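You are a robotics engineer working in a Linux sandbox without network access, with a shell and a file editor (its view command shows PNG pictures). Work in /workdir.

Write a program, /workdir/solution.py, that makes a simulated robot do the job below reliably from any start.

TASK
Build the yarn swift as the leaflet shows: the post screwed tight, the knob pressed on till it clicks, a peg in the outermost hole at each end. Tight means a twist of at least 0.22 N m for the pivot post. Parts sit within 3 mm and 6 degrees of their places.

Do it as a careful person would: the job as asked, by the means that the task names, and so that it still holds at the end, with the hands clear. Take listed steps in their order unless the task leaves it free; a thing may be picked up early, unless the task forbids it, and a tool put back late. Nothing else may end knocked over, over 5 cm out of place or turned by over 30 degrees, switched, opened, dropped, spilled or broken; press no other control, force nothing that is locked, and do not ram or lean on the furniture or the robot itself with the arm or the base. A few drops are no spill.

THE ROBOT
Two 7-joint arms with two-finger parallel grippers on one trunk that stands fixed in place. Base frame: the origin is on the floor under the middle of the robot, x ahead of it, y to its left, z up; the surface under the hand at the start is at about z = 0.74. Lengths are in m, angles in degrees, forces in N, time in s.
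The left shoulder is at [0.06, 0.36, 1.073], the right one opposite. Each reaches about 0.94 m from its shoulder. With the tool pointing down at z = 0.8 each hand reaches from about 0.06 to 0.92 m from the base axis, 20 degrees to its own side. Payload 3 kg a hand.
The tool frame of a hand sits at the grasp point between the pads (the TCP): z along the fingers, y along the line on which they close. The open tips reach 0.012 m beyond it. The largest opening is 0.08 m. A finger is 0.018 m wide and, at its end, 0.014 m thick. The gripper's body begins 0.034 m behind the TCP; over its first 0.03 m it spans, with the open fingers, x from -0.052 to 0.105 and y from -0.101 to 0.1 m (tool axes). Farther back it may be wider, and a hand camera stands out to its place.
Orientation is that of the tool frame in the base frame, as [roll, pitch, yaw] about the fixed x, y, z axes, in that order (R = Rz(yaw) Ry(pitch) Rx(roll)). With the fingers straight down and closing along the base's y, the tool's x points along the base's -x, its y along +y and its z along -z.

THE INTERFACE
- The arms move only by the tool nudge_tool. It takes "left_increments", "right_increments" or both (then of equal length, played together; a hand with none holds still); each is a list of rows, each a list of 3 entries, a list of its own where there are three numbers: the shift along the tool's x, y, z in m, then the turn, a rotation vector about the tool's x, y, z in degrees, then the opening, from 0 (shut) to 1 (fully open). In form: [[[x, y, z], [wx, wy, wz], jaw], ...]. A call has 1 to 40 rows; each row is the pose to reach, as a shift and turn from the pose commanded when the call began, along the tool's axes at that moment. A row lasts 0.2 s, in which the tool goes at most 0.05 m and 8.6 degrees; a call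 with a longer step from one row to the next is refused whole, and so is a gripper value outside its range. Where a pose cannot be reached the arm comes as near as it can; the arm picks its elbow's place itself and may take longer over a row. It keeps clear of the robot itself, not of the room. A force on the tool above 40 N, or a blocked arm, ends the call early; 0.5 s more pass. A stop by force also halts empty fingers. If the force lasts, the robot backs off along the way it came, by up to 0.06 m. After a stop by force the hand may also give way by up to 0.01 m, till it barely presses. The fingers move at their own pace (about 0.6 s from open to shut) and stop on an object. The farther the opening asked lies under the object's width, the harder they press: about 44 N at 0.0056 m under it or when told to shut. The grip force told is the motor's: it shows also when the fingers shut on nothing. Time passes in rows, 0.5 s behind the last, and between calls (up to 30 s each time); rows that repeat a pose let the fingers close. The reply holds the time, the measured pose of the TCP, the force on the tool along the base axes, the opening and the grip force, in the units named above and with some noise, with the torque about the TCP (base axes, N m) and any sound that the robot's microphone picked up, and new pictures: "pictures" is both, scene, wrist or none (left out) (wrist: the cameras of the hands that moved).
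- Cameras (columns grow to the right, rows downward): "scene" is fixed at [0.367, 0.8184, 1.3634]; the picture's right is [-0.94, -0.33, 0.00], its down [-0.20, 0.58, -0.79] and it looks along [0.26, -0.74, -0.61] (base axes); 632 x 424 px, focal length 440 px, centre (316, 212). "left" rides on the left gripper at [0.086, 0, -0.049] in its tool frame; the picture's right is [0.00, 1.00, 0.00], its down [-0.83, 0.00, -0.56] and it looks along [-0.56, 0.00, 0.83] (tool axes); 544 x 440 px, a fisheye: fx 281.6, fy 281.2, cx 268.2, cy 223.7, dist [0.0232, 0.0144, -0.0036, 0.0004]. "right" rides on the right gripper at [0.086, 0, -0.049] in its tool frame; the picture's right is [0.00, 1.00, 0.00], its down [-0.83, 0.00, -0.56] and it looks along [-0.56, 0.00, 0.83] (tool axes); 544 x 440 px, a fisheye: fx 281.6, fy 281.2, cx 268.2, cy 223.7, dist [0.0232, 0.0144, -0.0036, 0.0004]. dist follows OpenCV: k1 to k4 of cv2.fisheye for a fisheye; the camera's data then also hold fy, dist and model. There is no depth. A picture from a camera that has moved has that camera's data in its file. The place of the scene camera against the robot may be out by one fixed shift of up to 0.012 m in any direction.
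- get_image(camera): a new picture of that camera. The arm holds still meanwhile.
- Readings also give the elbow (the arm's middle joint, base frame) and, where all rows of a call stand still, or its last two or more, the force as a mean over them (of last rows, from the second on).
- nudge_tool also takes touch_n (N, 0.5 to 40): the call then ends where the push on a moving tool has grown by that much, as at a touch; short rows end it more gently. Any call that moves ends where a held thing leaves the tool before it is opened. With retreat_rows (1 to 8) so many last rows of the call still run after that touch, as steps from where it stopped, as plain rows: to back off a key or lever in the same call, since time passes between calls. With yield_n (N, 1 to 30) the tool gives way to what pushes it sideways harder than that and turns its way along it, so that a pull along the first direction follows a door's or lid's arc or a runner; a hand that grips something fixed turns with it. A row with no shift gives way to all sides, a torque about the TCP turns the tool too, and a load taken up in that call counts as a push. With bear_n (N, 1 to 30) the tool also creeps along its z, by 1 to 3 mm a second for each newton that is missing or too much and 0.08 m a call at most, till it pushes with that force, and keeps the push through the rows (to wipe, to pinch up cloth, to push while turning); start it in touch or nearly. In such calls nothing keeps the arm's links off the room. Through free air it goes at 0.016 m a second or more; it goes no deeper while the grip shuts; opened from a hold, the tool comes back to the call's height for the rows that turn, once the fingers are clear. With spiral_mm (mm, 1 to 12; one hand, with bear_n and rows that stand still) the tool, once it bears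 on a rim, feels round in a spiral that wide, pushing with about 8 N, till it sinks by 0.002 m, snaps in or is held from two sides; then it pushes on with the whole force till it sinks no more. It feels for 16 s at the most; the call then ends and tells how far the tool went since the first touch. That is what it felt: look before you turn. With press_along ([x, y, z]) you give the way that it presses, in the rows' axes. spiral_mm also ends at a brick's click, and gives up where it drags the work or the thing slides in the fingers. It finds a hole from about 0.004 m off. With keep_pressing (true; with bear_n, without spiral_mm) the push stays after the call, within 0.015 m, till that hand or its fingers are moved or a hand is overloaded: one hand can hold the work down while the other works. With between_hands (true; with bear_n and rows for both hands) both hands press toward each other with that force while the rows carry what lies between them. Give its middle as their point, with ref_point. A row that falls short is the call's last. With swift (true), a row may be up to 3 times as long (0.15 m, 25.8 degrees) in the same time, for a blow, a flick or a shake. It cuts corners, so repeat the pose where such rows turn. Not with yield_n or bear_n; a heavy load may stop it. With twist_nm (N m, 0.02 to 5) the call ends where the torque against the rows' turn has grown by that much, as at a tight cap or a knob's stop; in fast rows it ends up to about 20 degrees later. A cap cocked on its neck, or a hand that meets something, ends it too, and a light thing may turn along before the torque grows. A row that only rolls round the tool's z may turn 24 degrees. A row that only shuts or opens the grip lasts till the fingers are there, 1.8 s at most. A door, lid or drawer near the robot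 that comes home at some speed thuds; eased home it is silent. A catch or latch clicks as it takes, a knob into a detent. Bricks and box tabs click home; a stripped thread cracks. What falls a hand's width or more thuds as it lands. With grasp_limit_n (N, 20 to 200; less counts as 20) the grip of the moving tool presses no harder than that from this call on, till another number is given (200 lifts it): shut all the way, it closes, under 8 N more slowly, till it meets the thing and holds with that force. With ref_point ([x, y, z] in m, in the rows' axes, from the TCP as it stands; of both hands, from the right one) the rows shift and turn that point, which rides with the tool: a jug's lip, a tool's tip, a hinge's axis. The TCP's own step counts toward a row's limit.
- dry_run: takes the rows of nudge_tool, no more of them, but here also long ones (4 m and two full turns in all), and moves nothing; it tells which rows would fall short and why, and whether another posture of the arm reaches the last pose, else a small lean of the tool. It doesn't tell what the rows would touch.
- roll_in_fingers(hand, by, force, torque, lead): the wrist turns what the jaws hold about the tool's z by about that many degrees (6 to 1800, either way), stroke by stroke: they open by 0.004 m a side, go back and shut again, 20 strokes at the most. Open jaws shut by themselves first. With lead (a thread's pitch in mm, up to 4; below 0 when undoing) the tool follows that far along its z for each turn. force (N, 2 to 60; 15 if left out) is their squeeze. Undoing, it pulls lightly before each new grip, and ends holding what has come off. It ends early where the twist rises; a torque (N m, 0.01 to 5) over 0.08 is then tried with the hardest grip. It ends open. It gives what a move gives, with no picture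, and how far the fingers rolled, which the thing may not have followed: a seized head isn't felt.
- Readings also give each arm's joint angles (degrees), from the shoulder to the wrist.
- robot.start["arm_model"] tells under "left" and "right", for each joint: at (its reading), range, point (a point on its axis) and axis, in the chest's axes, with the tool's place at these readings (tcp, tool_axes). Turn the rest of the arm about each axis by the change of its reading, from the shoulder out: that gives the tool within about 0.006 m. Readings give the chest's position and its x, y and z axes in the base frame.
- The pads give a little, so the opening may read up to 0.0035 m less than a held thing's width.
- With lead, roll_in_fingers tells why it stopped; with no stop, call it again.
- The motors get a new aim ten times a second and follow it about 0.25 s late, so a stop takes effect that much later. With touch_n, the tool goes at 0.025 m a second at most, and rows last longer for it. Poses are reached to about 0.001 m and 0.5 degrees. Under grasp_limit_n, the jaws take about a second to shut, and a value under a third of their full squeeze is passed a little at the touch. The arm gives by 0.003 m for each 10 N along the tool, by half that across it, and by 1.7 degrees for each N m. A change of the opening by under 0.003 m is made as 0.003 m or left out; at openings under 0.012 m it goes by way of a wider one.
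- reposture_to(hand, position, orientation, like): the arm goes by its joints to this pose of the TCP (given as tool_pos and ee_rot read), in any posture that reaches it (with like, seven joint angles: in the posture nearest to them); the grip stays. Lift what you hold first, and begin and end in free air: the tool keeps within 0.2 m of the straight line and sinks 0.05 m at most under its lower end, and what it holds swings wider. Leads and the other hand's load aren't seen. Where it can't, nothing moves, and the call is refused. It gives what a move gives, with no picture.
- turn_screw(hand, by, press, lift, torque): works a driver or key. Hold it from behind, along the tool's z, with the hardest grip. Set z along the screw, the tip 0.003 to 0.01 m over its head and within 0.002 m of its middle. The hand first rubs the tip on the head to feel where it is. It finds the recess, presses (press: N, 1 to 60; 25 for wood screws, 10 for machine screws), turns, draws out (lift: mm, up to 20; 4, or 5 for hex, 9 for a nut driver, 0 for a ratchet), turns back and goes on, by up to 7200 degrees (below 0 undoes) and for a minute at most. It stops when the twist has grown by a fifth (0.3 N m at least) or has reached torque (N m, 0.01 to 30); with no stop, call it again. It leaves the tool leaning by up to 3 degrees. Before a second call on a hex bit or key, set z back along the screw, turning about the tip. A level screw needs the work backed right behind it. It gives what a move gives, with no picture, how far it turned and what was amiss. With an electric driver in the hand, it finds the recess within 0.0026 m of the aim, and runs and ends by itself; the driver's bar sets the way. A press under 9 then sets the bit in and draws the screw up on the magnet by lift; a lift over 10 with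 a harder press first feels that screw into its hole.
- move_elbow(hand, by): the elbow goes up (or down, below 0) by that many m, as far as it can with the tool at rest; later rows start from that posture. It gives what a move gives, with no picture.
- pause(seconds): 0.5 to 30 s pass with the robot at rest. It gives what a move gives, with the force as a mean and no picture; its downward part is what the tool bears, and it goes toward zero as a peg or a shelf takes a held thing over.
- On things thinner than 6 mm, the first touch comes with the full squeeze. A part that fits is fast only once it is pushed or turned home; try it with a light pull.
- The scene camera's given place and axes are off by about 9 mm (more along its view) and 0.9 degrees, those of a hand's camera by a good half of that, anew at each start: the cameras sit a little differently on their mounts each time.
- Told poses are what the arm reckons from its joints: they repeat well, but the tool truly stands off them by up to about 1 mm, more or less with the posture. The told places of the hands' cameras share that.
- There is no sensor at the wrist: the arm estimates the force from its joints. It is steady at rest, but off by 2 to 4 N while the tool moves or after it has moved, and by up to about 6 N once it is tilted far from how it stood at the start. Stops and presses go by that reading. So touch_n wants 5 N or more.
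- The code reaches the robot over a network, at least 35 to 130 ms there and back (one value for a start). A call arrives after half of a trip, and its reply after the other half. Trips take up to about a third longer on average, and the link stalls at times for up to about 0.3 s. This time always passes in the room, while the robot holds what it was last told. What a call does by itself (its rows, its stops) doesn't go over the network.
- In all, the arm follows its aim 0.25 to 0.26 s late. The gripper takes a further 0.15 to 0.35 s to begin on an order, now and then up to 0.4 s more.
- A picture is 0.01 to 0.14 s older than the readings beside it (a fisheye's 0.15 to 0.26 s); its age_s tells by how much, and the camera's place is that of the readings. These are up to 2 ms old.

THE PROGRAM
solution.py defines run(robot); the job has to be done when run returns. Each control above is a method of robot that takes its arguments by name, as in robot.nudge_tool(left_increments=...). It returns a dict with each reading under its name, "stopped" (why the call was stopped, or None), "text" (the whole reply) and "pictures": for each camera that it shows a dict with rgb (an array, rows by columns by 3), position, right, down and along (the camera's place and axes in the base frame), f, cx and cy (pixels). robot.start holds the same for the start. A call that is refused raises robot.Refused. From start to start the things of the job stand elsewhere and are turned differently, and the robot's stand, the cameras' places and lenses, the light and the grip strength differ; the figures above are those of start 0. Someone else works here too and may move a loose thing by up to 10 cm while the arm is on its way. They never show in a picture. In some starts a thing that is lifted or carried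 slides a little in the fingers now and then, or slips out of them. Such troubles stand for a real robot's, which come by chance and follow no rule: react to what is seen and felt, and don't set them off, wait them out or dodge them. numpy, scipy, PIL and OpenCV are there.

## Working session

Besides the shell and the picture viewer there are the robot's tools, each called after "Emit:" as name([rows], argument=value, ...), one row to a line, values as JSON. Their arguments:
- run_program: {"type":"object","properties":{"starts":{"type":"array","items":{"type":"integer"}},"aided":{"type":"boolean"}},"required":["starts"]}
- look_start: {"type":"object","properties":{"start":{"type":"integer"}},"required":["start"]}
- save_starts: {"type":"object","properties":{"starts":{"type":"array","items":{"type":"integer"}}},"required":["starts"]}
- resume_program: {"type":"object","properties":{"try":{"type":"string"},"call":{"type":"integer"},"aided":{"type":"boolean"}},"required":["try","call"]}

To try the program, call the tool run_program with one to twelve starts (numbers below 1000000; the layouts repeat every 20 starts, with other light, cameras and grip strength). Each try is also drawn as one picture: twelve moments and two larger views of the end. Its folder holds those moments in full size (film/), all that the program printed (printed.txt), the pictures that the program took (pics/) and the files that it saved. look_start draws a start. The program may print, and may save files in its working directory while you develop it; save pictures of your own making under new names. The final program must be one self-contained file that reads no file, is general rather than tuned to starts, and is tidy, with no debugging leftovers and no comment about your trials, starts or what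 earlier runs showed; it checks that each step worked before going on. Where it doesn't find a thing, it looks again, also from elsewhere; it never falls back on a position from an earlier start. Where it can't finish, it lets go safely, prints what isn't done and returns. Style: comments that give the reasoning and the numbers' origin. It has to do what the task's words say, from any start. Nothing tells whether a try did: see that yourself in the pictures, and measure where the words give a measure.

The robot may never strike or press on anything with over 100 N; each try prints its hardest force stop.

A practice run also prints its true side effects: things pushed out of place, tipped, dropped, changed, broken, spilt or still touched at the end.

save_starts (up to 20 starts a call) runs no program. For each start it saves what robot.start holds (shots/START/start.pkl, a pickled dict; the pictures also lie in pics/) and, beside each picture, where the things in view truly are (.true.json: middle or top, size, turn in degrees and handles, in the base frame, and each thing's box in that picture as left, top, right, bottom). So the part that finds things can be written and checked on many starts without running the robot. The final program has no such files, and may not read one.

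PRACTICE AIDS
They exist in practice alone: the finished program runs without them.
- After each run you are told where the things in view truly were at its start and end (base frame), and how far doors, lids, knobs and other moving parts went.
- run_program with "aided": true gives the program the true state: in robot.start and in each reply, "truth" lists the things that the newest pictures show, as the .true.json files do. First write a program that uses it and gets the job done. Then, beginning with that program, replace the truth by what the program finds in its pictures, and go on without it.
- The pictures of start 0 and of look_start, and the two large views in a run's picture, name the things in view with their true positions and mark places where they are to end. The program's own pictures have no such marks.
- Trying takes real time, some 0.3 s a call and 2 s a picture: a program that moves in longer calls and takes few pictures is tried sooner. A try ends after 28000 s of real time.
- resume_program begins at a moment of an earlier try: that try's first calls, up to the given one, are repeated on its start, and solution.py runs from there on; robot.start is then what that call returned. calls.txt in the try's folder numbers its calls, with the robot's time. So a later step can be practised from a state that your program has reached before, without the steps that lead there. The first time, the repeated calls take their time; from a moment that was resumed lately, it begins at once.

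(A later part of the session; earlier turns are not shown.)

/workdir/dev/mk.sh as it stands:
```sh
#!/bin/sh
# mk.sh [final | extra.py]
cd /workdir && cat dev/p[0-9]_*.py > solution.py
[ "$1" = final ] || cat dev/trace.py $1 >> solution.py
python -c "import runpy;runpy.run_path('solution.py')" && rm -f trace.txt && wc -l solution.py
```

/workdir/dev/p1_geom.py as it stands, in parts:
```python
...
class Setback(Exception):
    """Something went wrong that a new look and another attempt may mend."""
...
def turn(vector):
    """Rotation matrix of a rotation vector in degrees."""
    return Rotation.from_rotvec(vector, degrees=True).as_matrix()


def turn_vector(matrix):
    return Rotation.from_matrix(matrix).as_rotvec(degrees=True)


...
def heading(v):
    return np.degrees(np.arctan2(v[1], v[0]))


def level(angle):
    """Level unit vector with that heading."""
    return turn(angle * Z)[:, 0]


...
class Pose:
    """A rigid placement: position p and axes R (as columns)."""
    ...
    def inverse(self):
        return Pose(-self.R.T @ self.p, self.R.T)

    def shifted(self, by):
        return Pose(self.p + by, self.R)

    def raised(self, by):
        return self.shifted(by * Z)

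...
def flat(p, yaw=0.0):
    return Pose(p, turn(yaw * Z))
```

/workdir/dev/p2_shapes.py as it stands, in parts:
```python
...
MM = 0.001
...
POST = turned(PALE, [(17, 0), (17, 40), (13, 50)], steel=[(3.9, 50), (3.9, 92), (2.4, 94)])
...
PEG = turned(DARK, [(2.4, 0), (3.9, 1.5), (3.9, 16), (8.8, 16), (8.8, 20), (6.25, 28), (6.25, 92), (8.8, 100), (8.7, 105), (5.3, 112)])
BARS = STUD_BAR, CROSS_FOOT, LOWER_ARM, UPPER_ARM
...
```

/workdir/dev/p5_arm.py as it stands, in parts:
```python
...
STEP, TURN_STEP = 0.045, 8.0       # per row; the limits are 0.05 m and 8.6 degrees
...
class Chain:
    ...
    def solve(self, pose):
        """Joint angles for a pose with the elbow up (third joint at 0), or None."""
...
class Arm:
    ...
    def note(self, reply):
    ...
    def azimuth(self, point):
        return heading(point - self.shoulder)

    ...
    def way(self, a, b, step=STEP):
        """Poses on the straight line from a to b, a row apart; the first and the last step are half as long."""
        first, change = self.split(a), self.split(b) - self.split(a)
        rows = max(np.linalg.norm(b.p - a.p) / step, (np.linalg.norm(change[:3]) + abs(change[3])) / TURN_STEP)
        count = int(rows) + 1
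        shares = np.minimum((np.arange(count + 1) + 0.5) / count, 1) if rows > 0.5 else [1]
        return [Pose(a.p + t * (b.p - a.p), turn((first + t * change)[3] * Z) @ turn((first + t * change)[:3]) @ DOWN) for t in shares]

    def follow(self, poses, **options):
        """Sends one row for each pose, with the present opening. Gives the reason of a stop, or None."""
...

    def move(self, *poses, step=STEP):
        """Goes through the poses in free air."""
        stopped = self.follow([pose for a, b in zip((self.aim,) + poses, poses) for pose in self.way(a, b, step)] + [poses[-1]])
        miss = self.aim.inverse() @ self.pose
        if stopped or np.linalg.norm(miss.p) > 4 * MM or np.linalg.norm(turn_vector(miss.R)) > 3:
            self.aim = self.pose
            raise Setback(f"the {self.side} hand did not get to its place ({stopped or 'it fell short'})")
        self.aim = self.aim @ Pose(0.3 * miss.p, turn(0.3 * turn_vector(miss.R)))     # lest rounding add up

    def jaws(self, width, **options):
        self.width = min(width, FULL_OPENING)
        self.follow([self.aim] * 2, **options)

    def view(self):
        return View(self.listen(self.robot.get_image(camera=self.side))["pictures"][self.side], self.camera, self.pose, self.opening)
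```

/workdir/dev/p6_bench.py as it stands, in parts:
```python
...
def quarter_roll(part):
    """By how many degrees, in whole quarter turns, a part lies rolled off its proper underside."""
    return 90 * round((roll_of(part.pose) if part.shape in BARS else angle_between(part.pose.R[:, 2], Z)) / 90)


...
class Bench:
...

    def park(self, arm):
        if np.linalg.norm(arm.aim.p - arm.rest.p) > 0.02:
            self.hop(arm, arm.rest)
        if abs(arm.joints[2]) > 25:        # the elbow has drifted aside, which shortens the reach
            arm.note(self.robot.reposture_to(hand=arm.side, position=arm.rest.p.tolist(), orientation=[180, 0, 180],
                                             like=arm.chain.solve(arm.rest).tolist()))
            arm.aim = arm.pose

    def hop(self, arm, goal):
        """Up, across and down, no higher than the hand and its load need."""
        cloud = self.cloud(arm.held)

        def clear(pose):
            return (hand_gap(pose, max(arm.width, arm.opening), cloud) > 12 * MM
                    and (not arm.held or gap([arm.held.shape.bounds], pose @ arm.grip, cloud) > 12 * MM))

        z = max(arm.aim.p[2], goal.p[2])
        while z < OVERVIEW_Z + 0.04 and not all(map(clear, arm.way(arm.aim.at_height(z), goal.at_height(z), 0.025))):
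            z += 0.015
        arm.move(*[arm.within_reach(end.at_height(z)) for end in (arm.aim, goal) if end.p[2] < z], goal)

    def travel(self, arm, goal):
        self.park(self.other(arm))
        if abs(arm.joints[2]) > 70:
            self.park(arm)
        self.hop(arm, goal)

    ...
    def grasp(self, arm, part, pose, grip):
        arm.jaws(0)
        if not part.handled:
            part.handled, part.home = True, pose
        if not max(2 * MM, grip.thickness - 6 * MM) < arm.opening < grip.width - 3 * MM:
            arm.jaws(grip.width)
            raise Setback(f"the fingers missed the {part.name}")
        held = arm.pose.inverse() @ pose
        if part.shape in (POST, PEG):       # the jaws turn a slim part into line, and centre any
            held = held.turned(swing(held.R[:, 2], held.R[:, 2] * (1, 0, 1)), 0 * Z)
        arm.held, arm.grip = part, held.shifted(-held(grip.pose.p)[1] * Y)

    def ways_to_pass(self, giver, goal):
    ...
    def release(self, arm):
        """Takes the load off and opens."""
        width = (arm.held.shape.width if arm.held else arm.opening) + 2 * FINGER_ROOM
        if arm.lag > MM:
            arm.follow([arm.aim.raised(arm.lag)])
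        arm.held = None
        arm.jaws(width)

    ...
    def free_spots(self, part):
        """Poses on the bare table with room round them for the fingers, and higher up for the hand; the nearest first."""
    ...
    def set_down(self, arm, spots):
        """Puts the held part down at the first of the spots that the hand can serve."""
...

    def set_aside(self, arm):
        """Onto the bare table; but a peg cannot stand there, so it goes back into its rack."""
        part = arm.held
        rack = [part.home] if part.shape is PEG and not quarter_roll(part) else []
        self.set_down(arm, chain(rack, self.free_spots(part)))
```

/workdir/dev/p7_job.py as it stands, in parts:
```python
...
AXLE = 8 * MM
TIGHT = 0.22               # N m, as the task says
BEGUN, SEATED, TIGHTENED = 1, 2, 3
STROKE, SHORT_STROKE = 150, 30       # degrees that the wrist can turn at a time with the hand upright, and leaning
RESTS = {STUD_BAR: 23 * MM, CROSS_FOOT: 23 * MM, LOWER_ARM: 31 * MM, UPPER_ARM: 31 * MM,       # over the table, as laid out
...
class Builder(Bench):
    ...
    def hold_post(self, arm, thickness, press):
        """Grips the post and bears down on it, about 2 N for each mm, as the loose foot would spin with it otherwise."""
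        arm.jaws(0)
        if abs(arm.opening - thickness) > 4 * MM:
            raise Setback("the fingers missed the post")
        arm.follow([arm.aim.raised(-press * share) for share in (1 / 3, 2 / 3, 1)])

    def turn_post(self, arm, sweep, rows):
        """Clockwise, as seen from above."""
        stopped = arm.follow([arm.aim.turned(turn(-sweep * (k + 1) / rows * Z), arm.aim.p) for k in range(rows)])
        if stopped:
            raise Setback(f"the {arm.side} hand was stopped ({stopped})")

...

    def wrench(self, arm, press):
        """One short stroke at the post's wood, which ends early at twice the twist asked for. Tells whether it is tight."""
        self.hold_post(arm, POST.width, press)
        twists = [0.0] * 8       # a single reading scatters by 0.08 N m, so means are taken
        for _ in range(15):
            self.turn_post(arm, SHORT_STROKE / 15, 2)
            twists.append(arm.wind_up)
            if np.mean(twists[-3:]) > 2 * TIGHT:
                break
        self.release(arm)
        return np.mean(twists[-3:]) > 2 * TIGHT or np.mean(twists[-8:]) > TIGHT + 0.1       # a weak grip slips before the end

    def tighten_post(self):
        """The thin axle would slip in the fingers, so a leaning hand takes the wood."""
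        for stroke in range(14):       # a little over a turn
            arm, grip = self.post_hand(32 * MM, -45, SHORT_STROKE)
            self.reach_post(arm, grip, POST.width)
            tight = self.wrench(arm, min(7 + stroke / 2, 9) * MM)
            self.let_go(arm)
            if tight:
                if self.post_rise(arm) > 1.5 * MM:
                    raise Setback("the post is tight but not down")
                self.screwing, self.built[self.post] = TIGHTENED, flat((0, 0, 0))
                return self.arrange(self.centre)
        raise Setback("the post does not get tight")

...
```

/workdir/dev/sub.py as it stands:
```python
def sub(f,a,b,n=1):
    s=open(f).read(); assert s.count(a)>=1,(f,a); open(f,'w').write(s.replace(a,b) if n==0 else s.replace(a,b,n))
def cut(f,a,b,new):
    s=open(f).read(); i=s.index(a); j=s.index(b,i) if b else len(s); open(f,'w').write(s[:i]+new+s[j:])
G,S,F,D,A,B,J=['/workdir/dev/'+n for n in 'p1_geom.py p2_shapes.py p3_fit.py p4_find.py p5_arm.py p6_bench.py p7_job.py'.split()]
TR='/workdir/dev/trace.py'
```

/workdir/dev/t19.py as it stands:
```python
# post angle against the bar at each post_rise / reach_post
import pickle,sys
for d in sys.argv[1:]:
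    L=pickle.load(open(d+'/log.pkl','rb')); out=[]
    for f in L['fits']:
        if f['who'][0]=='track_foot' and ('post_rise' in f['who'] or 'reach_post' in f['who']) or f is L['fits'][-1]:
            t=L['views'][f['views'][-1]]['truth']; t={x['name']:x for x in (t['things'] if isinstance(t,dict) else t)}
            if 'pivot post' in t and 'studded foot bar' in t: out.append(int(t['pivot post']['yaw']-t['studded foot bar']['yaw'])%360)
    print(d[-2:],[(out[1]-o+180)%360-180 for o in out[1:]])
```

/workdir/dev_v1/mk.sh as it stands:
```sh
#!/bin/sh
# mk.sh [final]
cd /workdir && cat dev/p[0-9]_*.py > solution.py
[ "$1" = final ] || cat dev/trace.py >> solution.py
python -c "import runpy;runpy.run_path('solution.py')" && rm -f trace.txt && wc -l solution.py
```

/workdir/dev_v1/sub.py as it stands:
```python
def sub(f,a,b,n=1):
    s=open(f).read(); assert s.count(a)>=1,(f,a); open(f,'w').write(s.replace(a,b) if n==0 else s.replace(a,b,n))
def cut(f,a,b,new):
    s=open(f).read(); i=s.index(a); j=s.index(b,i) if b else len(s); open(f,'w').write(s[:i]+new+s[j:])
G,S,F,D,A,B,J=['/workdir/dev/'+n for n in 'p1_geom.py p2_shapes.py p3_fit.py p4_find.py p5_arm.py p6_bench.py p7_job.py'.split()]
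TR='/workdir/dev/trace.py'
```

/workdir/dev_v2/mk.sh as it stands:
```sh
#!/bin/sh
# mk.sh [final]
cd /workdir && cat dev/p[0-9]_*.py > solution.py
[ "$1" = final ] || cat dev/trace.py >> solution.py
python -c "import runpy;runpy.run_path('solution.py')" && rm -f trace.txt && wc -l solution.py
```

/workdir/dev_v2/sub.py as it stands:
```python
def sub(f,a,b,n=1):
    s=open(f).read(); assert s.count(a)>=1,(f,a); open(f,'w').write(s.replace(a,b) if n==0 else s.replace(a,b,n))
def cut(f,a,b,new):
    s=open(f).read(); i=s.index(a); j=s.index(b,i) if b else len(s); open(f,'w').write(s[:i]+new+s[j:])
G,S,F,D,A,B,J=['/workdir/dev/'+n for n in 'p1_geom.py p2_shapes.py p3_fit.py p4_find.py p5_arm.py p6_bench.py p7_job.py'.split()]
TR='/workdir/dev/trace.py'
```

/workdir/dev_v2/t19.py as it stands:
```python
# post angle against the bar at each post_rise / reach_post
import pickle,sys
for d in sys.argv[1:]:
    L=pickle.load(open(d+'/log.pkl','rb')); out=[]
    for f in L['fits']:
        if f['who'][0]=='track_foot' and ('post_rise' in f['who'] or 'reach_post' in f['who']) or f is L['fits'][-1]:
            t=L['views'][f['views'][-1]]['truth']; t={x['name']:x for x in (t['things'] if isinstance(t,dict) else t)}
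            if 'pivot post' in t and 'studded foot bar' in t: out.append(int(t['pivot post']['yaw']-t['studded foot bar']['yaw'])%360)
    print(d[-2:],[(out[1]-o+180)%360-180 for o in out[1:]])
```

```bash
cd /workdir; cut -c1-150 runs/030_start76/printed.txt | head -15
```

```text
(-75.0, -103.0)
44.6
105.0 105.0 w [ 0.04  0.04  0.04 -0.02] tz [-0.01  0.21  0.45  0.29] F 19.2 (-75.0, -103.0) []
107.0 107.0 w [-0.19 -0.13 -0.08 -0.02] tz [0.01 0.03 0.15 0.03] F 22.5  []
109.0 109.0 w [-0.19 -0.13 -0.08 -0.02] tz [0.14 0.24 0.29 0.44] F 23.1  []
111.0 110.8 w [-0.21 -0.15 -0.15 -0.09] tz [0.01 0.14 0.   0.21] F 19.7 (-69.0, -103.0) []
113.0 112.7 w [-0.15 -0.15 -0.15 -0.15] tz [0.13 0.14 0.1  0.11] F 19.5  []
115.0 114.8 w [-0.15 -0.11 -0.11 -0.11] tz [0.12 0.12 0.13 0.11] F 20.1  []
117.0 116.9 w [-0.05 -0.05 -0.05 -0.05] tz [0.09 0.12 0.12 0.13] F 19.1 (-63.0, -103.0) []
119.0 118.7 w [-0.11 -0.11 -0.11 -0.17] tz [0.05 0.08 0.06 0.07] F 19.1  []
121.0 120.8 w [-0.17 -0.17 -0.13 -0.13] tz [0.25 0.25 0.24 0.24] F 19.5  []
123.0 122.8 w [-0.13 -0.13 -0.13 -0.13] tz [0.21 0.22 0.21 0.22] F 19.1 (-57.0, -103.0) []
121.0 121.1 w [0.05 0.05 0.05 0.05] tz [0.32 0.32 0.33 0.32] F 19.4  []
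119.0 119.4 w [0.17 0.17 0.21 0.21] tz [0.28 0.27 0.27 0.27] F 17.9 (-61.0, -103.0) []
117.0 117.4 w [0.23 0.27 0.21 0.21] tz [0.27 0.27 0.28 0.27] F 17.1  []
```

```bash
cd /workdir && python - <<'E'
exec(open('dev/sub.py').read())
cut(A,'    def move(self, *poses','    def jaws(','''    def move(self, *poses, step=STEP):
        """Goes through the poses in free air. Near a singular posture the arm may end a little short, and gets a second go."""
        for ahead in poses, poses[-1:]:
            stopped = self.follow([pose for a, b in zip((self.aim,) + ahead, ahead) for pose in self.way(a, b, step)] + [poses[-1]])
            miss = self.aim.inverse() @ self.pose
            if not stopped and np.linalg.norm(miss.p) < 4 * MM and np.linalg.norm(turn_vector(miss.R)) < 3:
                self.aim = self.aim @ Pose(0.3 * miss.p, turn(0.3 * turn_vector(miss.R)))     # lest rounding add up
                return
            self.aim = self.pose
            if stopped or np.linalg.norm(miss.p) > 0.03:
                break
        raise Setback(f"the {self.side} hand did not get to its place ({stopped or 'it fell short'})")

''')
cut(B,'    def park(self, arm):','    def hop(','''    def park(self, arm):
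        if np.linalg.norm(arm.aim.p - arm.rest.p) > 0.02:
            self.hop(arm, arm.rest)
        if abs(arm.joints[2]) > 25:
            # The elbow has drifted aside, which shortens the reach. It can be put right only with the upper arm off the vertical.
            pose = arm.rest.shifted(np.copysign(0.12, arm.joints[1]) * level(arm.azimuth(arm.rest.p)))
            arm.note(self.robot.reposture_to(hand=arm.side, position=pose.p.tolist(), orientation=[180, 0, 180],
                                             like=arm.chain.solve(pose).tolist()))
            arm.aim = arm.pose
            arm.move(arm.rest)

''')
sub(B,'abs(arm.joints[2]) > 70','abs(arm.joints[2]) > 55')
sub(B,'''        arm.held, arm.grip = part, held.shifted(-held(grip.pose.p)[1] * Y)
''','''        held = held.shifted(-held(grip.pose.p)[1] * Y)
        if part.shape not in BARS:          # alike from all sides, so its x may as well point at a pad
            held = held @ flat((0, 0, 0), heading(held.R[1]))
        arm.held, arm.grip = part, held
''')
cut(B,'    def set_aside(self, arm):',None,'''    def set_aside(self, arm):
        """Onto the bare table, from a little above it if the fingers reach below the part. A peg goes back into its rack."""
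        part = arm.held
        rack = [part.home] if part.shape is PEG and not quarter_roll(part) else []
        self.set_down(arm, chain(rack, (spot.raised(by) for by in (0, 0.01, 0.03) for spot in self.free_spots(part))))
''')
cut(J,'    def wrench(self, arm, press):','    def tighten_post','''    def wrench(self, arm, press):
        """One short stroke at the post's wood, which ends early once the twist is well over that asked for. Tells whether it is tight."""
        self.hold_post(arm, POST.width, press)
        twists = [0.0] * 8       # a single reading scatters by 0.08 N m, so means are taken
        for _ in range(15):
            self.turn_post(arm, SHORT_STROKE / 15, 2)
            twists.append(arm.wind_up - DRAG)
            if np.mean(twists[-3:]) > 1.8 * TIGHT:
                break
        self.release(arm)
        return np.mean(twists[-3:]) > 1.8 * TIGHT or np.mean(twists[-8:]) > TIGHT       # a weak grip slips before the end

''')
sub(J,'''TIGHT = 0.22               # N m, as the task says
''','''TIGHT = 0.22               # N m, as the task says
DRAG = 0.15                # N m: the friction of a post that is pressed down and still runs free
''')
E
sed -n '/def set_aside/,$p' dev/p6_bench.py
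```

```text
    def set_aside(self, arm):
        """Onto the bare table, from a little above it if the fingers reach below the part. A peg goes back into its rack."""
        part = arm.held
        rack = [part.home] if part.shape is PEG and not quarter_roll(part) else []
        self.set_down(arm, chain(rack, (spot.raised(by) for by in (0, 0.01, 0.03) for spot in self.free_spots(part))))
```

```bash
cd /workdir && dev/mk.sh
```

```text
1733 solution.py
```

Emit:
run_program(starts=[80,81,82,83,84,85,86,87,88,93,95,99], aided=true)

```text
start 80: the program ran to its end; ended at 832 s after 392 calls; force stops 0; side effects: none; picture: runs/031_start80/film.png
truly, at the start (base frame, m): studded foot bar middle [0.704, 0.068, 0.758], turned -109.0 degrees; cross foot middle [0.64, 0.278, 0.76], turned -25.0 degrees; bearing collar middle [0.507, -0.187, 0.751], turned -97.0 degrees; notched arm middle [0.726, 0.469, 0.762], turned -8.0 degrees; notched arm middle [0.717, 0.402, 0.762], turned -8.0 degrees; yarn peg middle [0.657, -0.199, 0.803], turned -97.0 degrees; yarn peg middle [0.651, -0.243, 0.803], turned -97.0 degrees; yarn peg middle [0.645, -0.288, 0.803], turned -97.0 degrees; yarn peg middle [0.639, -0.333, 0.803], turned -97.0 degrees; pivot post middle [0.556, -0.314, 0.792], turned -97.0 degrees; axle knob middle [0.499, -0.246, 0.76], turned -97.0 degrees; blue peg tray middle [0.569, -0.255, 0.751], turned -97.0 degrees; blue arm tray middle [0.716, 0.398, 0.746], turned -98.0 degrees
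truly, at the end (base frame, m): studded foot bar middle [0.642, 0.06, 0.758], turned -118.0 degrees; cross foot middle [0.642, 0.06, 0.752], turned -27.0 degrees; bearing collar middle [0.642, 0.06, 0.819], turned -97.0 degrees; notched arm middle [0.642, 0.06, 0.834], turned 63.0 degrees; notched arm middle [0.642, 0.06, 0.834], turned -27.0 degrees; yarn peg middle [0.715, 0.206, 0.883], turned -99.0 degrees; yarn peg middle [0.569, -0.086, 0.883], turned -102.0 degrees; yarn peg middle [0.496, 0.133, 0.883], turned -96.0 degrees; yarn peg middle [0.787, -0.013, 0.883], turned -101.0 degrees; pivot post middle [0.642, 0.06, 0.81], turned -118.0 degrees; axle knob middle [0.642, 0.06, 0.86], turned -92.0 degrees; blue arm tray middle [0.716, 0.398, 0.746], turned -98.0 degrees
[392] The swift is built.

start 81: the program ran to its end; ended at 772 s after 393 calls; force stops 0; side effects: none; picture: runs/031_start81/film.png
truly, at the start (base frame, m): studded foot bar middle [0.606, -0.039, 0.758], turned -125.0 degrees; cross foot middle [0.577, 0.172, 0.751], turned -19.0 degrees; bearing collar middle [0.434, -0.272, 0.751], turned -103.0 degrees; notched arm middle [0.754, 0.429, 0.749], turned -13.0 degrees; notched arm middle [0.678, 0.31, 0.762], turned -13.0 degrees; yarn peg middle [0.582, -0.298, 0.803], turned -103.0 degrees; yarn peg middle [0.572, -0.342, 0.803], turned -103.0 degrees; yarn peg middle [0.562, -0.386, 0.803], turned -103.0 degrees; yarn peg middle [0.552, -0.429, 0.803], turned -103.0 degrees; pivot post middle [0.471, -0.403, 0.792], turned -103.0 degrees; axle knob middle [0.421, -0.33, 0.76], turned -103.0 degrees; blue peg tray middle [0.489, -0.346, 0.751], turned -103.0 degrees; blue arm tray middle [0.677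, 0.306, 0.746], turned -103.0 degrees; yarn swift leaflet middle [0.957, -0.121, 0.873], turned -87.0 degrees
truly, at the end (base frame, m): studded foot bar middle [0.605, -0.041, 0.758], turned -127.0 degrees; cross foot middle [0.605, -0.041, 0.752], turned -37.0 degrees; bearing collar middle [0.605, -0.041, 0.819], turned -98.0 degrees; notched arm middle [0.605, -0.041, 0.834], turned 53.0 degrees; notched arm middle [0.605, -0.041, 0.834], turned -37.0 degrees; yarn peg middle [0.475, 0.058, 0.883], turned -98.0 degrees; yarn peg middle [0.734, -0.14, 0.883], turned -109.0 degrees; yarn peg middle [0.506, -0.171, 0.883], turned -110.0 degrees; yarn peg middle [0.704, 0.088, 0.883], turned -100.0 degrees; pivot post middle [0.605, -0.041, 0.81], turned -120.0 degrees; axle knob middle [0.605, -0.041, 0.86], turned -96.0 degrees; blue peg tray middle [0.489, -0.346, 0.751], turned -103.0 degrees
[393] The swift is built.

start 82: the program ran to its end; ended at 828 s after 399 calls; force stops 0; side effects: none; picture: runs/031_start82/film.png
truly, at the start (base frame, m): studded foot bar middle [0.583, 0.006, 0.758], turned -111.0 degrees; cross foot middle [0.458, 0.194, 0.759], turned -93.0 degrees; bearing collar middle [0.414, -0.24, 0.751], turned -74.0 degrees; notched arm middle [0.592, 0.493, 0.749], turned -6.0 degrees; notched arm middle [0.562, 0.337, 0.762], turned -6.0 degrees; yarn peg middle [0.556, -0.191, 0.803], turned -74.0 degrees; yarn peg middle [0.569, -0.234, 0.803], turned -74.0 degrees; yarn peg middle [0.581, -0.277, 0.803], turned -74.0 degrees; yarn peg middle [0.594, -0.321, 0.803], turned -74.0 degrees; pivot post middle [0.51, -0.337, 0.792], turned -74.0 degrees; axle knob middle [0.431, -0.298, 0.76], turned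 -74.0 degrees; blue peg tray middle [0.498, -0.278, 0.751], turned -74.0 degrees; blue arm tray middle [0.562, 0.333, 0.746], turned -96.0 degrees; yarn swift leaflet middle [0.919, 0.003, 0.873], turned -90.0 degrees
truly, at the end (base frame, m): studded foot bar middle [0.565, 0.019, 0.758], turned -110.0 degrees; cross foot middle [0.565, 0.019, 0.752], turned -20.0 degrees; bearing collar middle [0.566, 0.019, 0.819], turned -76.0 degrees; notched arm middle [0.565, 0.019, 0.834], turned 70.0 degrees; notched arm middle [0.565, 0.02, 0.834], turned -20.0 degrees; yarn peg middle [0.412, 0.074, 0.883], turned -64.0 degrees; yarn peg middle [0.719, -0.035, 0.883], turned -65.0 degrees; yarn peg middle [0.511, -0.134, 0.883], turned -63.0 degrees; yarn peg middle [0.62, 0.173, 0.883], turned -96.0 degrees; pivot post middle [0.565, 0.019, 0.81], turned -86.0 degrees; axle knob middle [0.565, 0.019, 0.86], turned -79.0 degrees; blue arm tray middle [0.562, 0.333, 0.746], turned -96.0 degrees
[399] The swift is built.

start 83: the program ran to its end; ended at 768 s after 369 calls; force stops 0; side effects: none; picture: runs/031_start83/film.png
truly, at the start (base frame, m): studded foot bar middle [0.526, -0.093, 0.758], turned -87.0 degrees; cross foot middle [0.688, 0.007, 0.759], turned 99.0 degrees; bearing collar middle [0.384, -0.412, 0.751], turned -83.0 degrees; notched arm middle [0.613, 0.271, 0.762], turned -15.0 degrees; notched arm middle [0.599, 0.173, 0.762], turned -9.0 degrees; yarn peg middle [0.532, -0.386, 0.803], turned -83.0 degrees; yarn peg middle [0.537, -0.431, 0.803], turned -83.0 degrees; yarn peg middle [0.543, -0.475, 0.803], turned -83.0 degrees; yarn peg middle [0.549, -0.52, 0.803], turned -83.0 degrees; pivot post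 middle [0.463, -0.523, 0.792], turned -83.0 degrees; axle knob middle [0.391, -0.472, 0.76], turned -83.0 degrees; blue arm tray middle [0.598, 0.169, 0.746], turned -99.0 degrees; blue peg tray middle [0.461, -0.463, 0.751], turned -83.0 degrees; yarn swift leaflet middle [0.907, -0.163, 0.873], turned -90.0 degrees
truly, at the end (base frame, m): studded foot bar middle [0.524, -0.095, 0.758], turned -88.0 degrees; cross foot middle [0.524, -0.095, 0.752], turned -178.0 degrees; bearing collar middle [0.524, -0.095, 0.819], turned -80.0 degrees; notched arm middle [0.524, -0.095, 0.834], turned -87.0 degrees; notched arm middle [0.524, -0.095, 0.834], turned 3.0 degrees; yarn peg middle [0.687, -0.087, 0.883], turned -71.0 degrees; yarn peg middle [0.516, 0.068, 0.883], turned -88.0 degrees; yarn peg middle [0.361, -0.103, 0.883], turned -72.0 degrees; yarn peg middle [0.532, -0.258, 0.883], turned -88.0 degrees; pivot post middle [0.524, -0.095, 0.81], turned -88.0 degrees; axle knob middle [0.524, -0.095, 0.86], turned -80.0 degrees; blue peg tray middle [0.461, -0.463, 0.751], turned -83.0 degrees
[369] The swift is built.

start 84: the program ran to its end; ended at 839 s after 409 calls; force stops 0; side effects: none; picture: runs/031_start84/film.png
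truly, at the start (base frame, m): studded foot bar middle [0.681, 0.048, 0.758], turned -86.0 degrees; cross foot middle [0.624, 0.317, 0.764], turned 15.0 degrees; bearing collar middle [0.606, -0.2, 0.751], turned -79.0 degrees; notched arm middle [0.566, 0.577, 0.758], turned -148.0 degrees; notched arm middle [0.622, 0.436, 0.762], turned 6.0 degrees; yarn peg middle [0.752, -0.164, 0.803], turned -79.0 degrees; yarn peg middle [0.761, -0.208, 0.803], turned -79.0 degrees; yarn peg middle [0.769, -0.252, 0.803], turned -79.0 degrees; yarn peg middle [0.778, -0.297, 0.803], turned -79.0 degrees; pivot post middle [0.693, -0.305, 0.792], turned -79.0 degrees; axle knob middle [0.618, -0.259, 0.76], turned -79.0 degrees; blue arm tray middle [0.623, 0.432, 0.746], turned -84.0 degrees; blue peg tray middle [0.686, -0.246, 0.751], turned -79.0 degrees
truly, at the end (base frame, m): studded foot bar middle [0.65, 0.034, 0.758], turned -88.0 degrees; cross foot middle [0.65, 0.034, 0.752], turned 2.0 degrees; bearing collar middle [0.65, 0.034, 0.819], turned -87.0 degrees; notched arm middle [0.65, 0.033, 0.834], turned 93.0 degrees; notched arm middle [0.65, 0.033, 0.834], turned 2.0 degrees; yarn peg middle [0.658, -0.13, 0.883], turned -76.0 degrees; yarn peg middle [0.487, 0.027, 0.883], turned -84.0 degrees; yarn peg middle [0.642, 0.196, 0.883], turned -84.0 degrees; yarn peg middle [0.813, 0.04, 0.883], turned -99.0 degrees; pivot post middle [0.65, 0.034, 0.81], turned -71.0 degrees; axle knob middle [0.65, 0.034, 0.86], turned -80.0 degrees; blue arm tray middle [0.623, 0.432, 0.746], turned -84.0 degrees
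[409] The swift is built.

start 85: the program ran to its end; ended at 805 s after 397 calls; force stops 0; side effects: none; picture: runs/031_start85/film.png
truly, at the start (base frame, m): studded foot bar middle [0.568, -0.069, 0.758], turned -110.0 degrees; cross foot middle [0.527, 0.163, 0.751], turned -20.0 degrees; bearing collar middle [0.429, -0.307, 0.751], turned -105.0 degrees; notched arm middle [0.709, 0.374, 0.762], turned -17.0 degrees; notched arm middle [0.689, 0.309, 0.762], turned -17.0 degrees; yarn peg middle [0.576, -0.338, 0.803], turned -105.0 degrees; yarn peg middle [0.564, -0.382, 0.803], turned -105.0 degrees; yarn peg middle [0.552, -0.425, 0.803], turned -105.0 degrees; yarn peg middle [0.54, -0.469, 0.803], turned -105.0 degrees; pivot post middle [0.46, -0.439, 0.792], turned -105.0 degrees; axle knob middle [0.413, -0.365, 0.76], turned -105.0 degrees; blue peg tray middle [0.481, -0.383, 0.751], turned -105.0 degrees
truly, at the end (base frame, m): studded foot bar middle [0.565, -0.069, 0.758], turned -110.0 degrees; cross foot middle [0.565, -0.069, 0.752], turned -20.0 degrees; bearing collar middle [0.565, -0.069, 0.819], turned -108.0 degrees; notched arm middle [0.565, -0.069, 0.834], turned -110.0 degrees; notched arm middle [0.565, -0.069, 0.834], turned -20.0 degrees; yarn peg middle [0.412, -0.012, 0.883], turned -106.0 degrees; yarn peg middle [0.718, -0.125, 0.883], turned -110.0 degrees; yarn peg middle [0.509, -0.222, 0.883], turned -103.0 degrees; yarn peg middle [0.62, 0.084, 0.883], turned -111.0 degrees; pivot post middle [0.565, -0.069, 0.81], turned -117.0 degrees; axle knob middle [0.565, -0.069, 0.86], turned -114.0 degrees; blue peg tray middle [0.481, -0.383, 0.751], turned -105.0 degrees
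[276] putting on the knob: the knob is not where it was
[397] The swift is built.

start 86: the program ran to its end; ended at 866 s after 407 calls; force stops 0; side effects: none; picture: runs/031_start86/film.png
truly, at the start (base frame, m): studded foot bar middle [0.52, 0.018, 0.758], turned -94.0 degrees; cross foot middle [0.36, 0.021, 0.751], turned 68.0 degrees; bearing collar middle [0.383, -0.312, 0.751], turned -85.0 degrees; notched arm middle [0.492, 0.383, 0.762], turned 7.0 degrees; notched arm middle [0.5, 0.316, 0.762], turned 7.0 degrees; yarn peg middle [0.531, -0.291, 0.803], turned -85.0 degrees; yarn peg middle [0.535, -0.336, 0.803], turned -85.0 degrees; yarn peg middle [0.539, -0.381, 0.803], turned -85.0 degrees; yarn peg middle [0.543, -0.426, 0.803], turned -85.0 degrees; pivot post middle [0.458, -0.426, 0.792], turned -85.0 degrees; axle knob middle [0.388, -0.372, 0.76], turned -85.0 degrees; blue peg tray middle [0.458, -0.366, 0.751], turned -85.0 degrees; yarn swift leaflet middle [0.827, -0.036, 0.873], turned -93.0 degrees; blue arm tray middle [0.5, 0.312, 0.746], turned -83.0 degrees
truly, at the end (base frame, m): studded foot bar middle [0.52, 0.019, 0.758], turned -98.0 degrees; cross foot middle [0.519, 0.019, 0.752], turned -9.0 degrees; notched arm middle [0.519, 0.019, 0.834], turned 81.0 degrees; notched arm middle [0.52, 0.018, 0.834], turned -9.0 degrees; yarn peg middle [0.544, 0.18, 0.883], turned -86.0 degrees; yarn peg middle [0.495, -0.142, 0.883], turned -79.0 degrees; yarn peg middle [0.681, -0.006, 0.883], turned -83.0 degrees; yarn peg middle [0.359, 0.043, 0.883], turned -83.0 degrees; pivot post middle [0.52, 0.019, 0.81], turned -99.0 degrees; axle knob middle [0.52, 0.019, 0.86], turned -78.0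 degrees; blue peg tray middle [0.457, -0.366, 0.751], turned -85.0 degrees; blue arm tray middle [0.5, 0.312, 0.746], turned -83.0 degrees
[233] putting on the lower arm: the left hand did not get to its place (stopped in row 3 (left hand): the held thing left the tool; the commanded pose is now the measured one)
[407] The swift is built.

start 87: the program ran to its end; ended at 868 s after 397 calls; force stops 0; side effects: none; picture: runs/031_start87/film.png
truly, at the start (base frame, m): studded foot bar middle [0.606, 0.12, 0.758], turned -97.0 degrees; cross foot middle [0.649, 0.327, 0.758], turned 7.0 degrees; bearing collar middle [0.477, -0.149, 0.751], turned -100.0 degrees; notched arm middle [0.533, 0.622, 0.757], turned -15.0 degrees; notched arm middle [0.567, 0.465, 0.762], turned 3.0 degrees; yarn peg middle [0.626, -0.167, 0.803], turned -100.0 degrees; yarn peg middle [0.619, -0.211, 0.803], turned -100.0 degrees; yarn peg middle [0.612, -0.255, 0.803], turned -100.0 degrees; yarn peg middle [0.604, -0.3, 0.803], turned -100.0 degrees; pivot post middle [0.522, -0.278, 0.792], turned -100.0 degrees; axle knob middle [0.467, -0.208, 0.76], turned -100.0 degrees; blue peg tray middle [0.536, -0.22, 0.751], turned -100.0 degrees; blue arm tray middle [0.567, 0.461, 0.746], turned -87.0 degrees
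truly, at the end (base frame, m): studded foot bar middle [0.604, 0.105, 0.758], turned -98.0 degrees; cross foot middle [0.604, 0.105, 0.752], turned -7.0 degrees; notched arm middle [0.604, 0.106, 0.834], turned -97.0 degrees; notched arm middle [0.605, 0.106, 0.834], turned -8.0 degrees; yarn peg middle [0.625, 0.268, 0.883], turned -105.0 degrees; yarn peg middle [0.443, 0.128, 0.883], turned -102.0 degrees; yarn peg middle [0.584, -0.056, 0.883], turned -101.0 degrees; yarn peg middle [0.766, 0.083, 0.883], turned -126.0 degrees; pivot post middle [0.604, 0.105, 0.81], turned -115.0 degrees; axle knob middle [0.604, 0.105, 0.86], turned -95.0 degrees; blue arm tray middle [0.567, 0.461, 0.746], turned -87.0 degrees
[397] The swift is built.

start 88: the program ran to its end; ended at 806 s after 386 calls; force stops 0; side effects: none; picture: runs/031_start88/film.png
truly, at the start (base frame, m): studded foot bar middle [0.586, 0.071, 0.758], turned -102.0 degrees; cross foot middle [0.502, 0.177, 0.751], turned -75.0 degrees; bearing collar middle [0.44, -0.188, 0.751], turned -104.0 degrees; notched arm middle [0.681, 0.511, 0.762], turned 151.0 degrees; notched arm middle [0.63, 0.404, 0.762], turned -10.0 degrees; yarn peg middle [0.588, -0.217, 0.803], turned -104.0 degrees; yarn peg middle [0.577, -0.261, 0.803], turned -104.0 degrees; yarn peg middle [0.566, -0.304, 0.803], turned -104.0 degrees; yarn peg middle [0.555, -0.348, 0.803], turned -104.0 degrees; pivot post middle [0.474, -0.32, 0.792], turned -104.0 degrees; axle knob middle [0.426, -0.246, 0.76], turned -104.0 degrees; blue peg tray middle [0.494, -0.263, 0.751], turned -104.0 degrees; yarn swift leaflet middle [0.907, -0.024, 0.873], turned -102.0 degrees; blue arm tray middle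 [0.629, 0.4, 0.746], turned -100.0 degrees
truly, at the end (base frame, m): studded foot bar middle [0.585, 0.071, 0.758], turned -103.0 degrees; cross foot middle [0.585, 0.071, 0.752], turned -13.0 degrees; notched arm middle [0.585, 0.071, 0.834], turned 76.0 degrees; notched arm middle [0.585, 0.071, 0.834], turned -14.0 degrees; yarn peg middle [0.547, -0.088, 0.883], turned -103.0 degrees; yarn peg middle [0.427, 0.11, 0.883], turned -119.0 degrees; yarn peg middle [0.743, 0.031, 0.883], turned -108.0 degrees; yarn peg middle [0.624, 0.229, 0.883], turned -88.0 degrees; pivot post middle [0.585, 0.071, 0.81], turned -112.0 degrees; axle knob middle [0.585, 0.071, 0.86], turned -101.0 degrees; blue arm tray middle [0.629, 0.4, 0.746], turned -100.0 degrees
[386] The swift is built.

start 93: the program ran to its end; ended at 830 s after 402 calls; force stops 0; side effects: none; picture: runs/031_start93/film.png
truly, at the start (base frame, m): studded foot bar middle [0.479, 0.033, 0.758], turned -88.0 degrees; cross foot middle [0.363, 0.001, 0.751], turned 69.0 degrees; bearing collar middle [0.381, -0.324, 0.751], turned -68.0 degrees; notched arm middle [0.391, 0.486, 0.759], turned 151.0 degrees; notched arm middle [0.457, 0.351, 0.762], turned 2.0 degrees; yarn peg middle [0.516, -0.26, 0.803], turned -68.0 degrees; yarn peg middle [0.534, -0.302, 0.803], turned -68.0 degrees; yarn peg middle [0.551, -0.344, 0.803], turned -68.0 degrees; yarn peg middle [0.568, -0.385, 0.803], turned -68.0 degrees; pivot post middle [0.486, -0.411, 0.792], turned -68.0 degrees; axle knob middle [0.403, -0.38, 0.76], turned -68.0 degrees; yarn swift leaflet middle [0.825, 0.055, 0.873], turned -90.0 degrees; blue peg tray middle [0.468, -0.353, 0.751], turned -68.0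 degrees
truly, at the end (base frame, m): studded foot bar middle [0.476, 0.033, 0.758], turned -89.0 degrees; cross foot middle [0.476, 0.033, 0.752], turned 1.0 degrees; notched arm middle [0.475, 0.033, 0.834], turned 91.0 degrees; notched arm middle [0.475, 0.033, 0.834], turned 2.0 degrees; yarn peg middle [0.48, -0.13, 0.883], turned -68.0 degrees; yarn peg middle [0.312, 0.028, 0.883], turned -75.0 degrees; yarn peg middle [0.638, 0.037, 0.883], turned -72.0 degrees; yarn peg middle [0.471, 0.195, 0.883], turned -68.0 degrees; pivot post middle [0.476, 0.033, 0.81], turned -83.0 degrees; axle knob middle [0.476, 0.033, 0.86], turned -66.0 degrees; blue peg tray middle [0.468, -0.353, 0.751], turned -68.0 degrees; blue arm tray middle [0.457, 0.347, 0.746], turned -88.0 degrees
[79] standing the post on the stud: the right hand did not get to its place (stopped in row 3 (right hand): the held thing left the tool; the commanded pose is now the measured one)
[402] The swift is built.

start 95: the program ran to its end; ended at 761 s after 375 calls; force stops 0; side effects: none; picture: runs/031_start95/film.png
truly, at the start (base frame, m): studded foot bar middle [0.55, 0.009, 0.758], turned -83.0 degrees; cross foot middle [0.518, 0.231, 0.761], turned -21.0 degrees; bearing collar middle [0.344, -0.296, 0.751], turned -74.0 degrees; notched arm middle [0.619, 0.413, 0.762], turned -6.0 degrees; notched arm middle [0.612, 0.345, 0.762], turned -6.0 degrees; yarn peg middle [0.486, -0.248, 0.803], turned -74.0 degrees; yarn peg middle [0.498, -0.291, 0.803], turned -74.0 degrees; yarn peg middle [0.511, -0.335, 0.803], turned -74.0 degrees; yarn peg middle [0.523, -0.378, 0.803], turned -74.0 degrees; pivot post middle [0.439, -0.394, 0.792], turned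 -74.0 degrees; axle knob middle [0.36, -0.354, 0.76], turned -74.0 degrees; blue peg tray middle [0.428, -0.335, 0.751], turned -74.0 degrees; blue arm tray middle [0.611, 0.341, 0.746], turned -96.0 degrees; yarn swift leaflet middle [0.896, -0.053, 0.873], turned -101.0 degrees
truly, at the end (base frame, m): studded foot bar middle [0.55, 0.011, 0.758], turned -83.0 degrees; cross foot middle [0.551, 0.011, 0.752], turned 7.0 degrees; bearing collar middle [0.551, 0.011, 0.819], turned -68.0 degrees; notched arm middle [0.55, 0.011, 0.834], turned -83.0 degrees; notched arm middle [0.55, 0.011, 0.834], turned 7.0 degrees; yarn peg middle [0.712, 0.03, 0.883], turned -69.0 degrees; yarn peg middle [0.57, -0.151, 0.883], turned -68.0 degrees; yarn peg middle [0.388, -0.008, 0.883], turned -71.0 degrees; yarn peg middle [0.531, 0.173, 0.883], turned -68.0 degrees; pivot post middle [0.55, 0.011, 0.81], turned -76.0 degrees; axle knob middle [0.55, 0.011, 0.86], turned -70.0 degrees; blue arm tray middle [0.611, 0.341, 0.746], turned -96.0 degrees; blue peg tray middle [0.428, -0.335, 0.751], turned -74.0 degrees
[375] The swift is built.

start 99: the program ran to its end; ended at 798 s after 377 calls; force stops 0; side effects: none; picture: runs/031_start99/film.png
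truly, at the start (base frame, m): studded foot bar middle [0.57, 0.127, 0.758], turned -61.0 degrees; cross foot middle [0.418, 0.2, 0.759], turned -68.0 degrees; bearing collar middle [0.516, -0.205, 0.751], turned -49.0 degrees; notched arm middle [0.425, 0.568, 0.749], turned 19.0 degrees; notched arm middle [0.472, 0.395, 0.762], turned 23.0 degrees; yarn peg middle [0.625, -0.102, 0.803], turned -49.0 degrees; yarn peg middle [0.654, -0.136, 0.803], turned -49.0 degrees; yarn peg middle [0.683, -0.17, 0.803], turned -49.0 degrees; yarn peg middle [0.713, -0.204, 0.803], turned -49.0 degrees; pivot post middle [0.643, -0.254, 0.792], turned -49.0 degrees; axle knob middle [0.555, -0.25, 0.76], turned -49.0 degrees; blue arm tray middle [0.473, 0.391, 0.746], turned -67.0 degrees; blue peg tray middle [0.608, -0.205, 0.751], turned -49.0 degrees; yarn swift leaflet middle [0.904, 0.202, 0.873], turned -79.0 degrees
truly, at the end (base frame, m): studded foot bar middle [0.568, 0.126, 0.758], turned -63.0 degrees; cross foot middle [0.569, 0.126, 0.752], turned -153.0 degrees; notched arm middle [0.568, 0.126, 0.834], turned -62.0 degrees; notched arm middle [0.568, 0.126, 0.834], turned 28.0 degrees; yarn peg middle [0.713, 0.201, 0.883], turned -53.0 degrees; yarn peg middle [0.645, -0.018, 0.883], turned -47.0 degrees; yarn peg middle [0.492, 0.27, 0.883], turned -47.0 degrees; yarn peg middle [0.424, 0.051, 0.883], turned -45.0 degrees; pivot post middle [0.568, 0.126, 0.81], turned -58.0 degrees; axle knob middle [0.568, 0.126, 0.86], turned -52.0 degrees; blue arm tray middle [0.473, 0.391, 0.746], turned -67.0 degrees
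[377] The swift is built.
```

```bash
cd /workdir; rm -rf dev_v3; cp -r dev dev_v3; grep -h "wrench" runs/031_*/trace.txt | sed 's/.*wrench//' | sed 's/j \[.*\] wind/wind/' | cut -c1-200; python dev/t19.py runs/031_*; for d in runs/031_*; do echo -n "$d: "; grep " hop " $d/trace.txt | sed 's/.* j \[//; s/\]//' | awk '{a=$3<0?-$3:$3; if(a>m)m=a} END{printf "max j3 %s ", m}'; grep -c reposture $d/calls.txt; done; grep -h "heard" runs/031_*/trace.txt | sed 's/.*\(heard[^]]*\).*/\1/' | sort | uniq -c
```

```text
 True [642.7  61.3 795.4] y-130.3 up[-25.9 -31. ] wind [2.9 3.9 6.7 4.8 7.1]
 True [606.5 -42.4 795.1] y159.0 up[-37.7  14.6] wind [6.1 4.9 6.1]
 True [567.6  20.2 793.7] y-168.1 up[-39.5  -8.6] wind [2.4 2.  3.6 5.2 3.1 2.4 4.  6.4 7.5]
 True [523.8 -94.2 797. ] y-100.5 up[ -6.9 -39.9] wind [3.4 4.  5.  6.8 8. ]
 True [651.7  34.9 795.3] y-128.3 up[-25. -32.] wind [4.1 4.1 6.9 6.1]
 True [566.6 -68.3 795. ] y-178.9 up[-40.4  -0.9] wind [4.3 4.5 5.1 4.4 4.9 5.5 6.7]
 True [520.   17.8 794.9] y-170.7 up[-39.9  -6.5] wind [6.1 5.9 7.1]
 True [605.9 105.9 794.9] y-157.4 up[-37.5 -15.4] wind [4.4 4.8 5.6 6.6]
 True [585.3  70.7 795. ] y-159.8 up[-38.1 -13.9] wind [4.5 4.3 4.3 7.1 6.7]
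 True [477.6  33.7 794.3] y177.4 up[-40.6   1.9] wind [3.4 3.4 4.1 5.9 4.4 3.9 5.4 6.  7. ]
 True [549.    9.4 794.3] y-85.0 up[  3.7 -40.3] wind [2.9 4.5 5.5 5.4 5.8]
 True [569.4 127.4 796.5] y-160.2 up[-37.8 -13.9] wind [3.2 4.4 4.4 7.1 8.3]
80 [0, 0, 6, 6]
81 [0, 0, 6, 6]
82 [0, 0, 7, 7]
83 [0, 0, 8, 8]
84 [0, 0, 5, 5]
85 [0, 0, 7, 7]
86 [0, 0, 5, 5]
87 [0, 0, 4, 4]
88 [0, 0, 9, 9]
93 [0, 0, 8, 8]
95 [0, 0, 6, 6]
99 [0, 0, 9, 9]
runs/031_start80: max j3 63.9 1
runs/031_start81: max j3 93.3 3
runs/031_start82: max j3 137.4 3
runs/031_start83: max j3 107.4 3
runs/031_start84: max j3 71.5 4
runs/031_start85: max j3 93.1 2
runs/031_start86: max j3 93.5 4
runs/031_start87: max j3 94. 3
runs/031_start88: max j3 97.2 3
runs/031_start93: max j3 87.1 3
runs/031_start95: max j3 92.6 3
runs/031_start99: max j3 88.3 3
     12 heard: snap'
```

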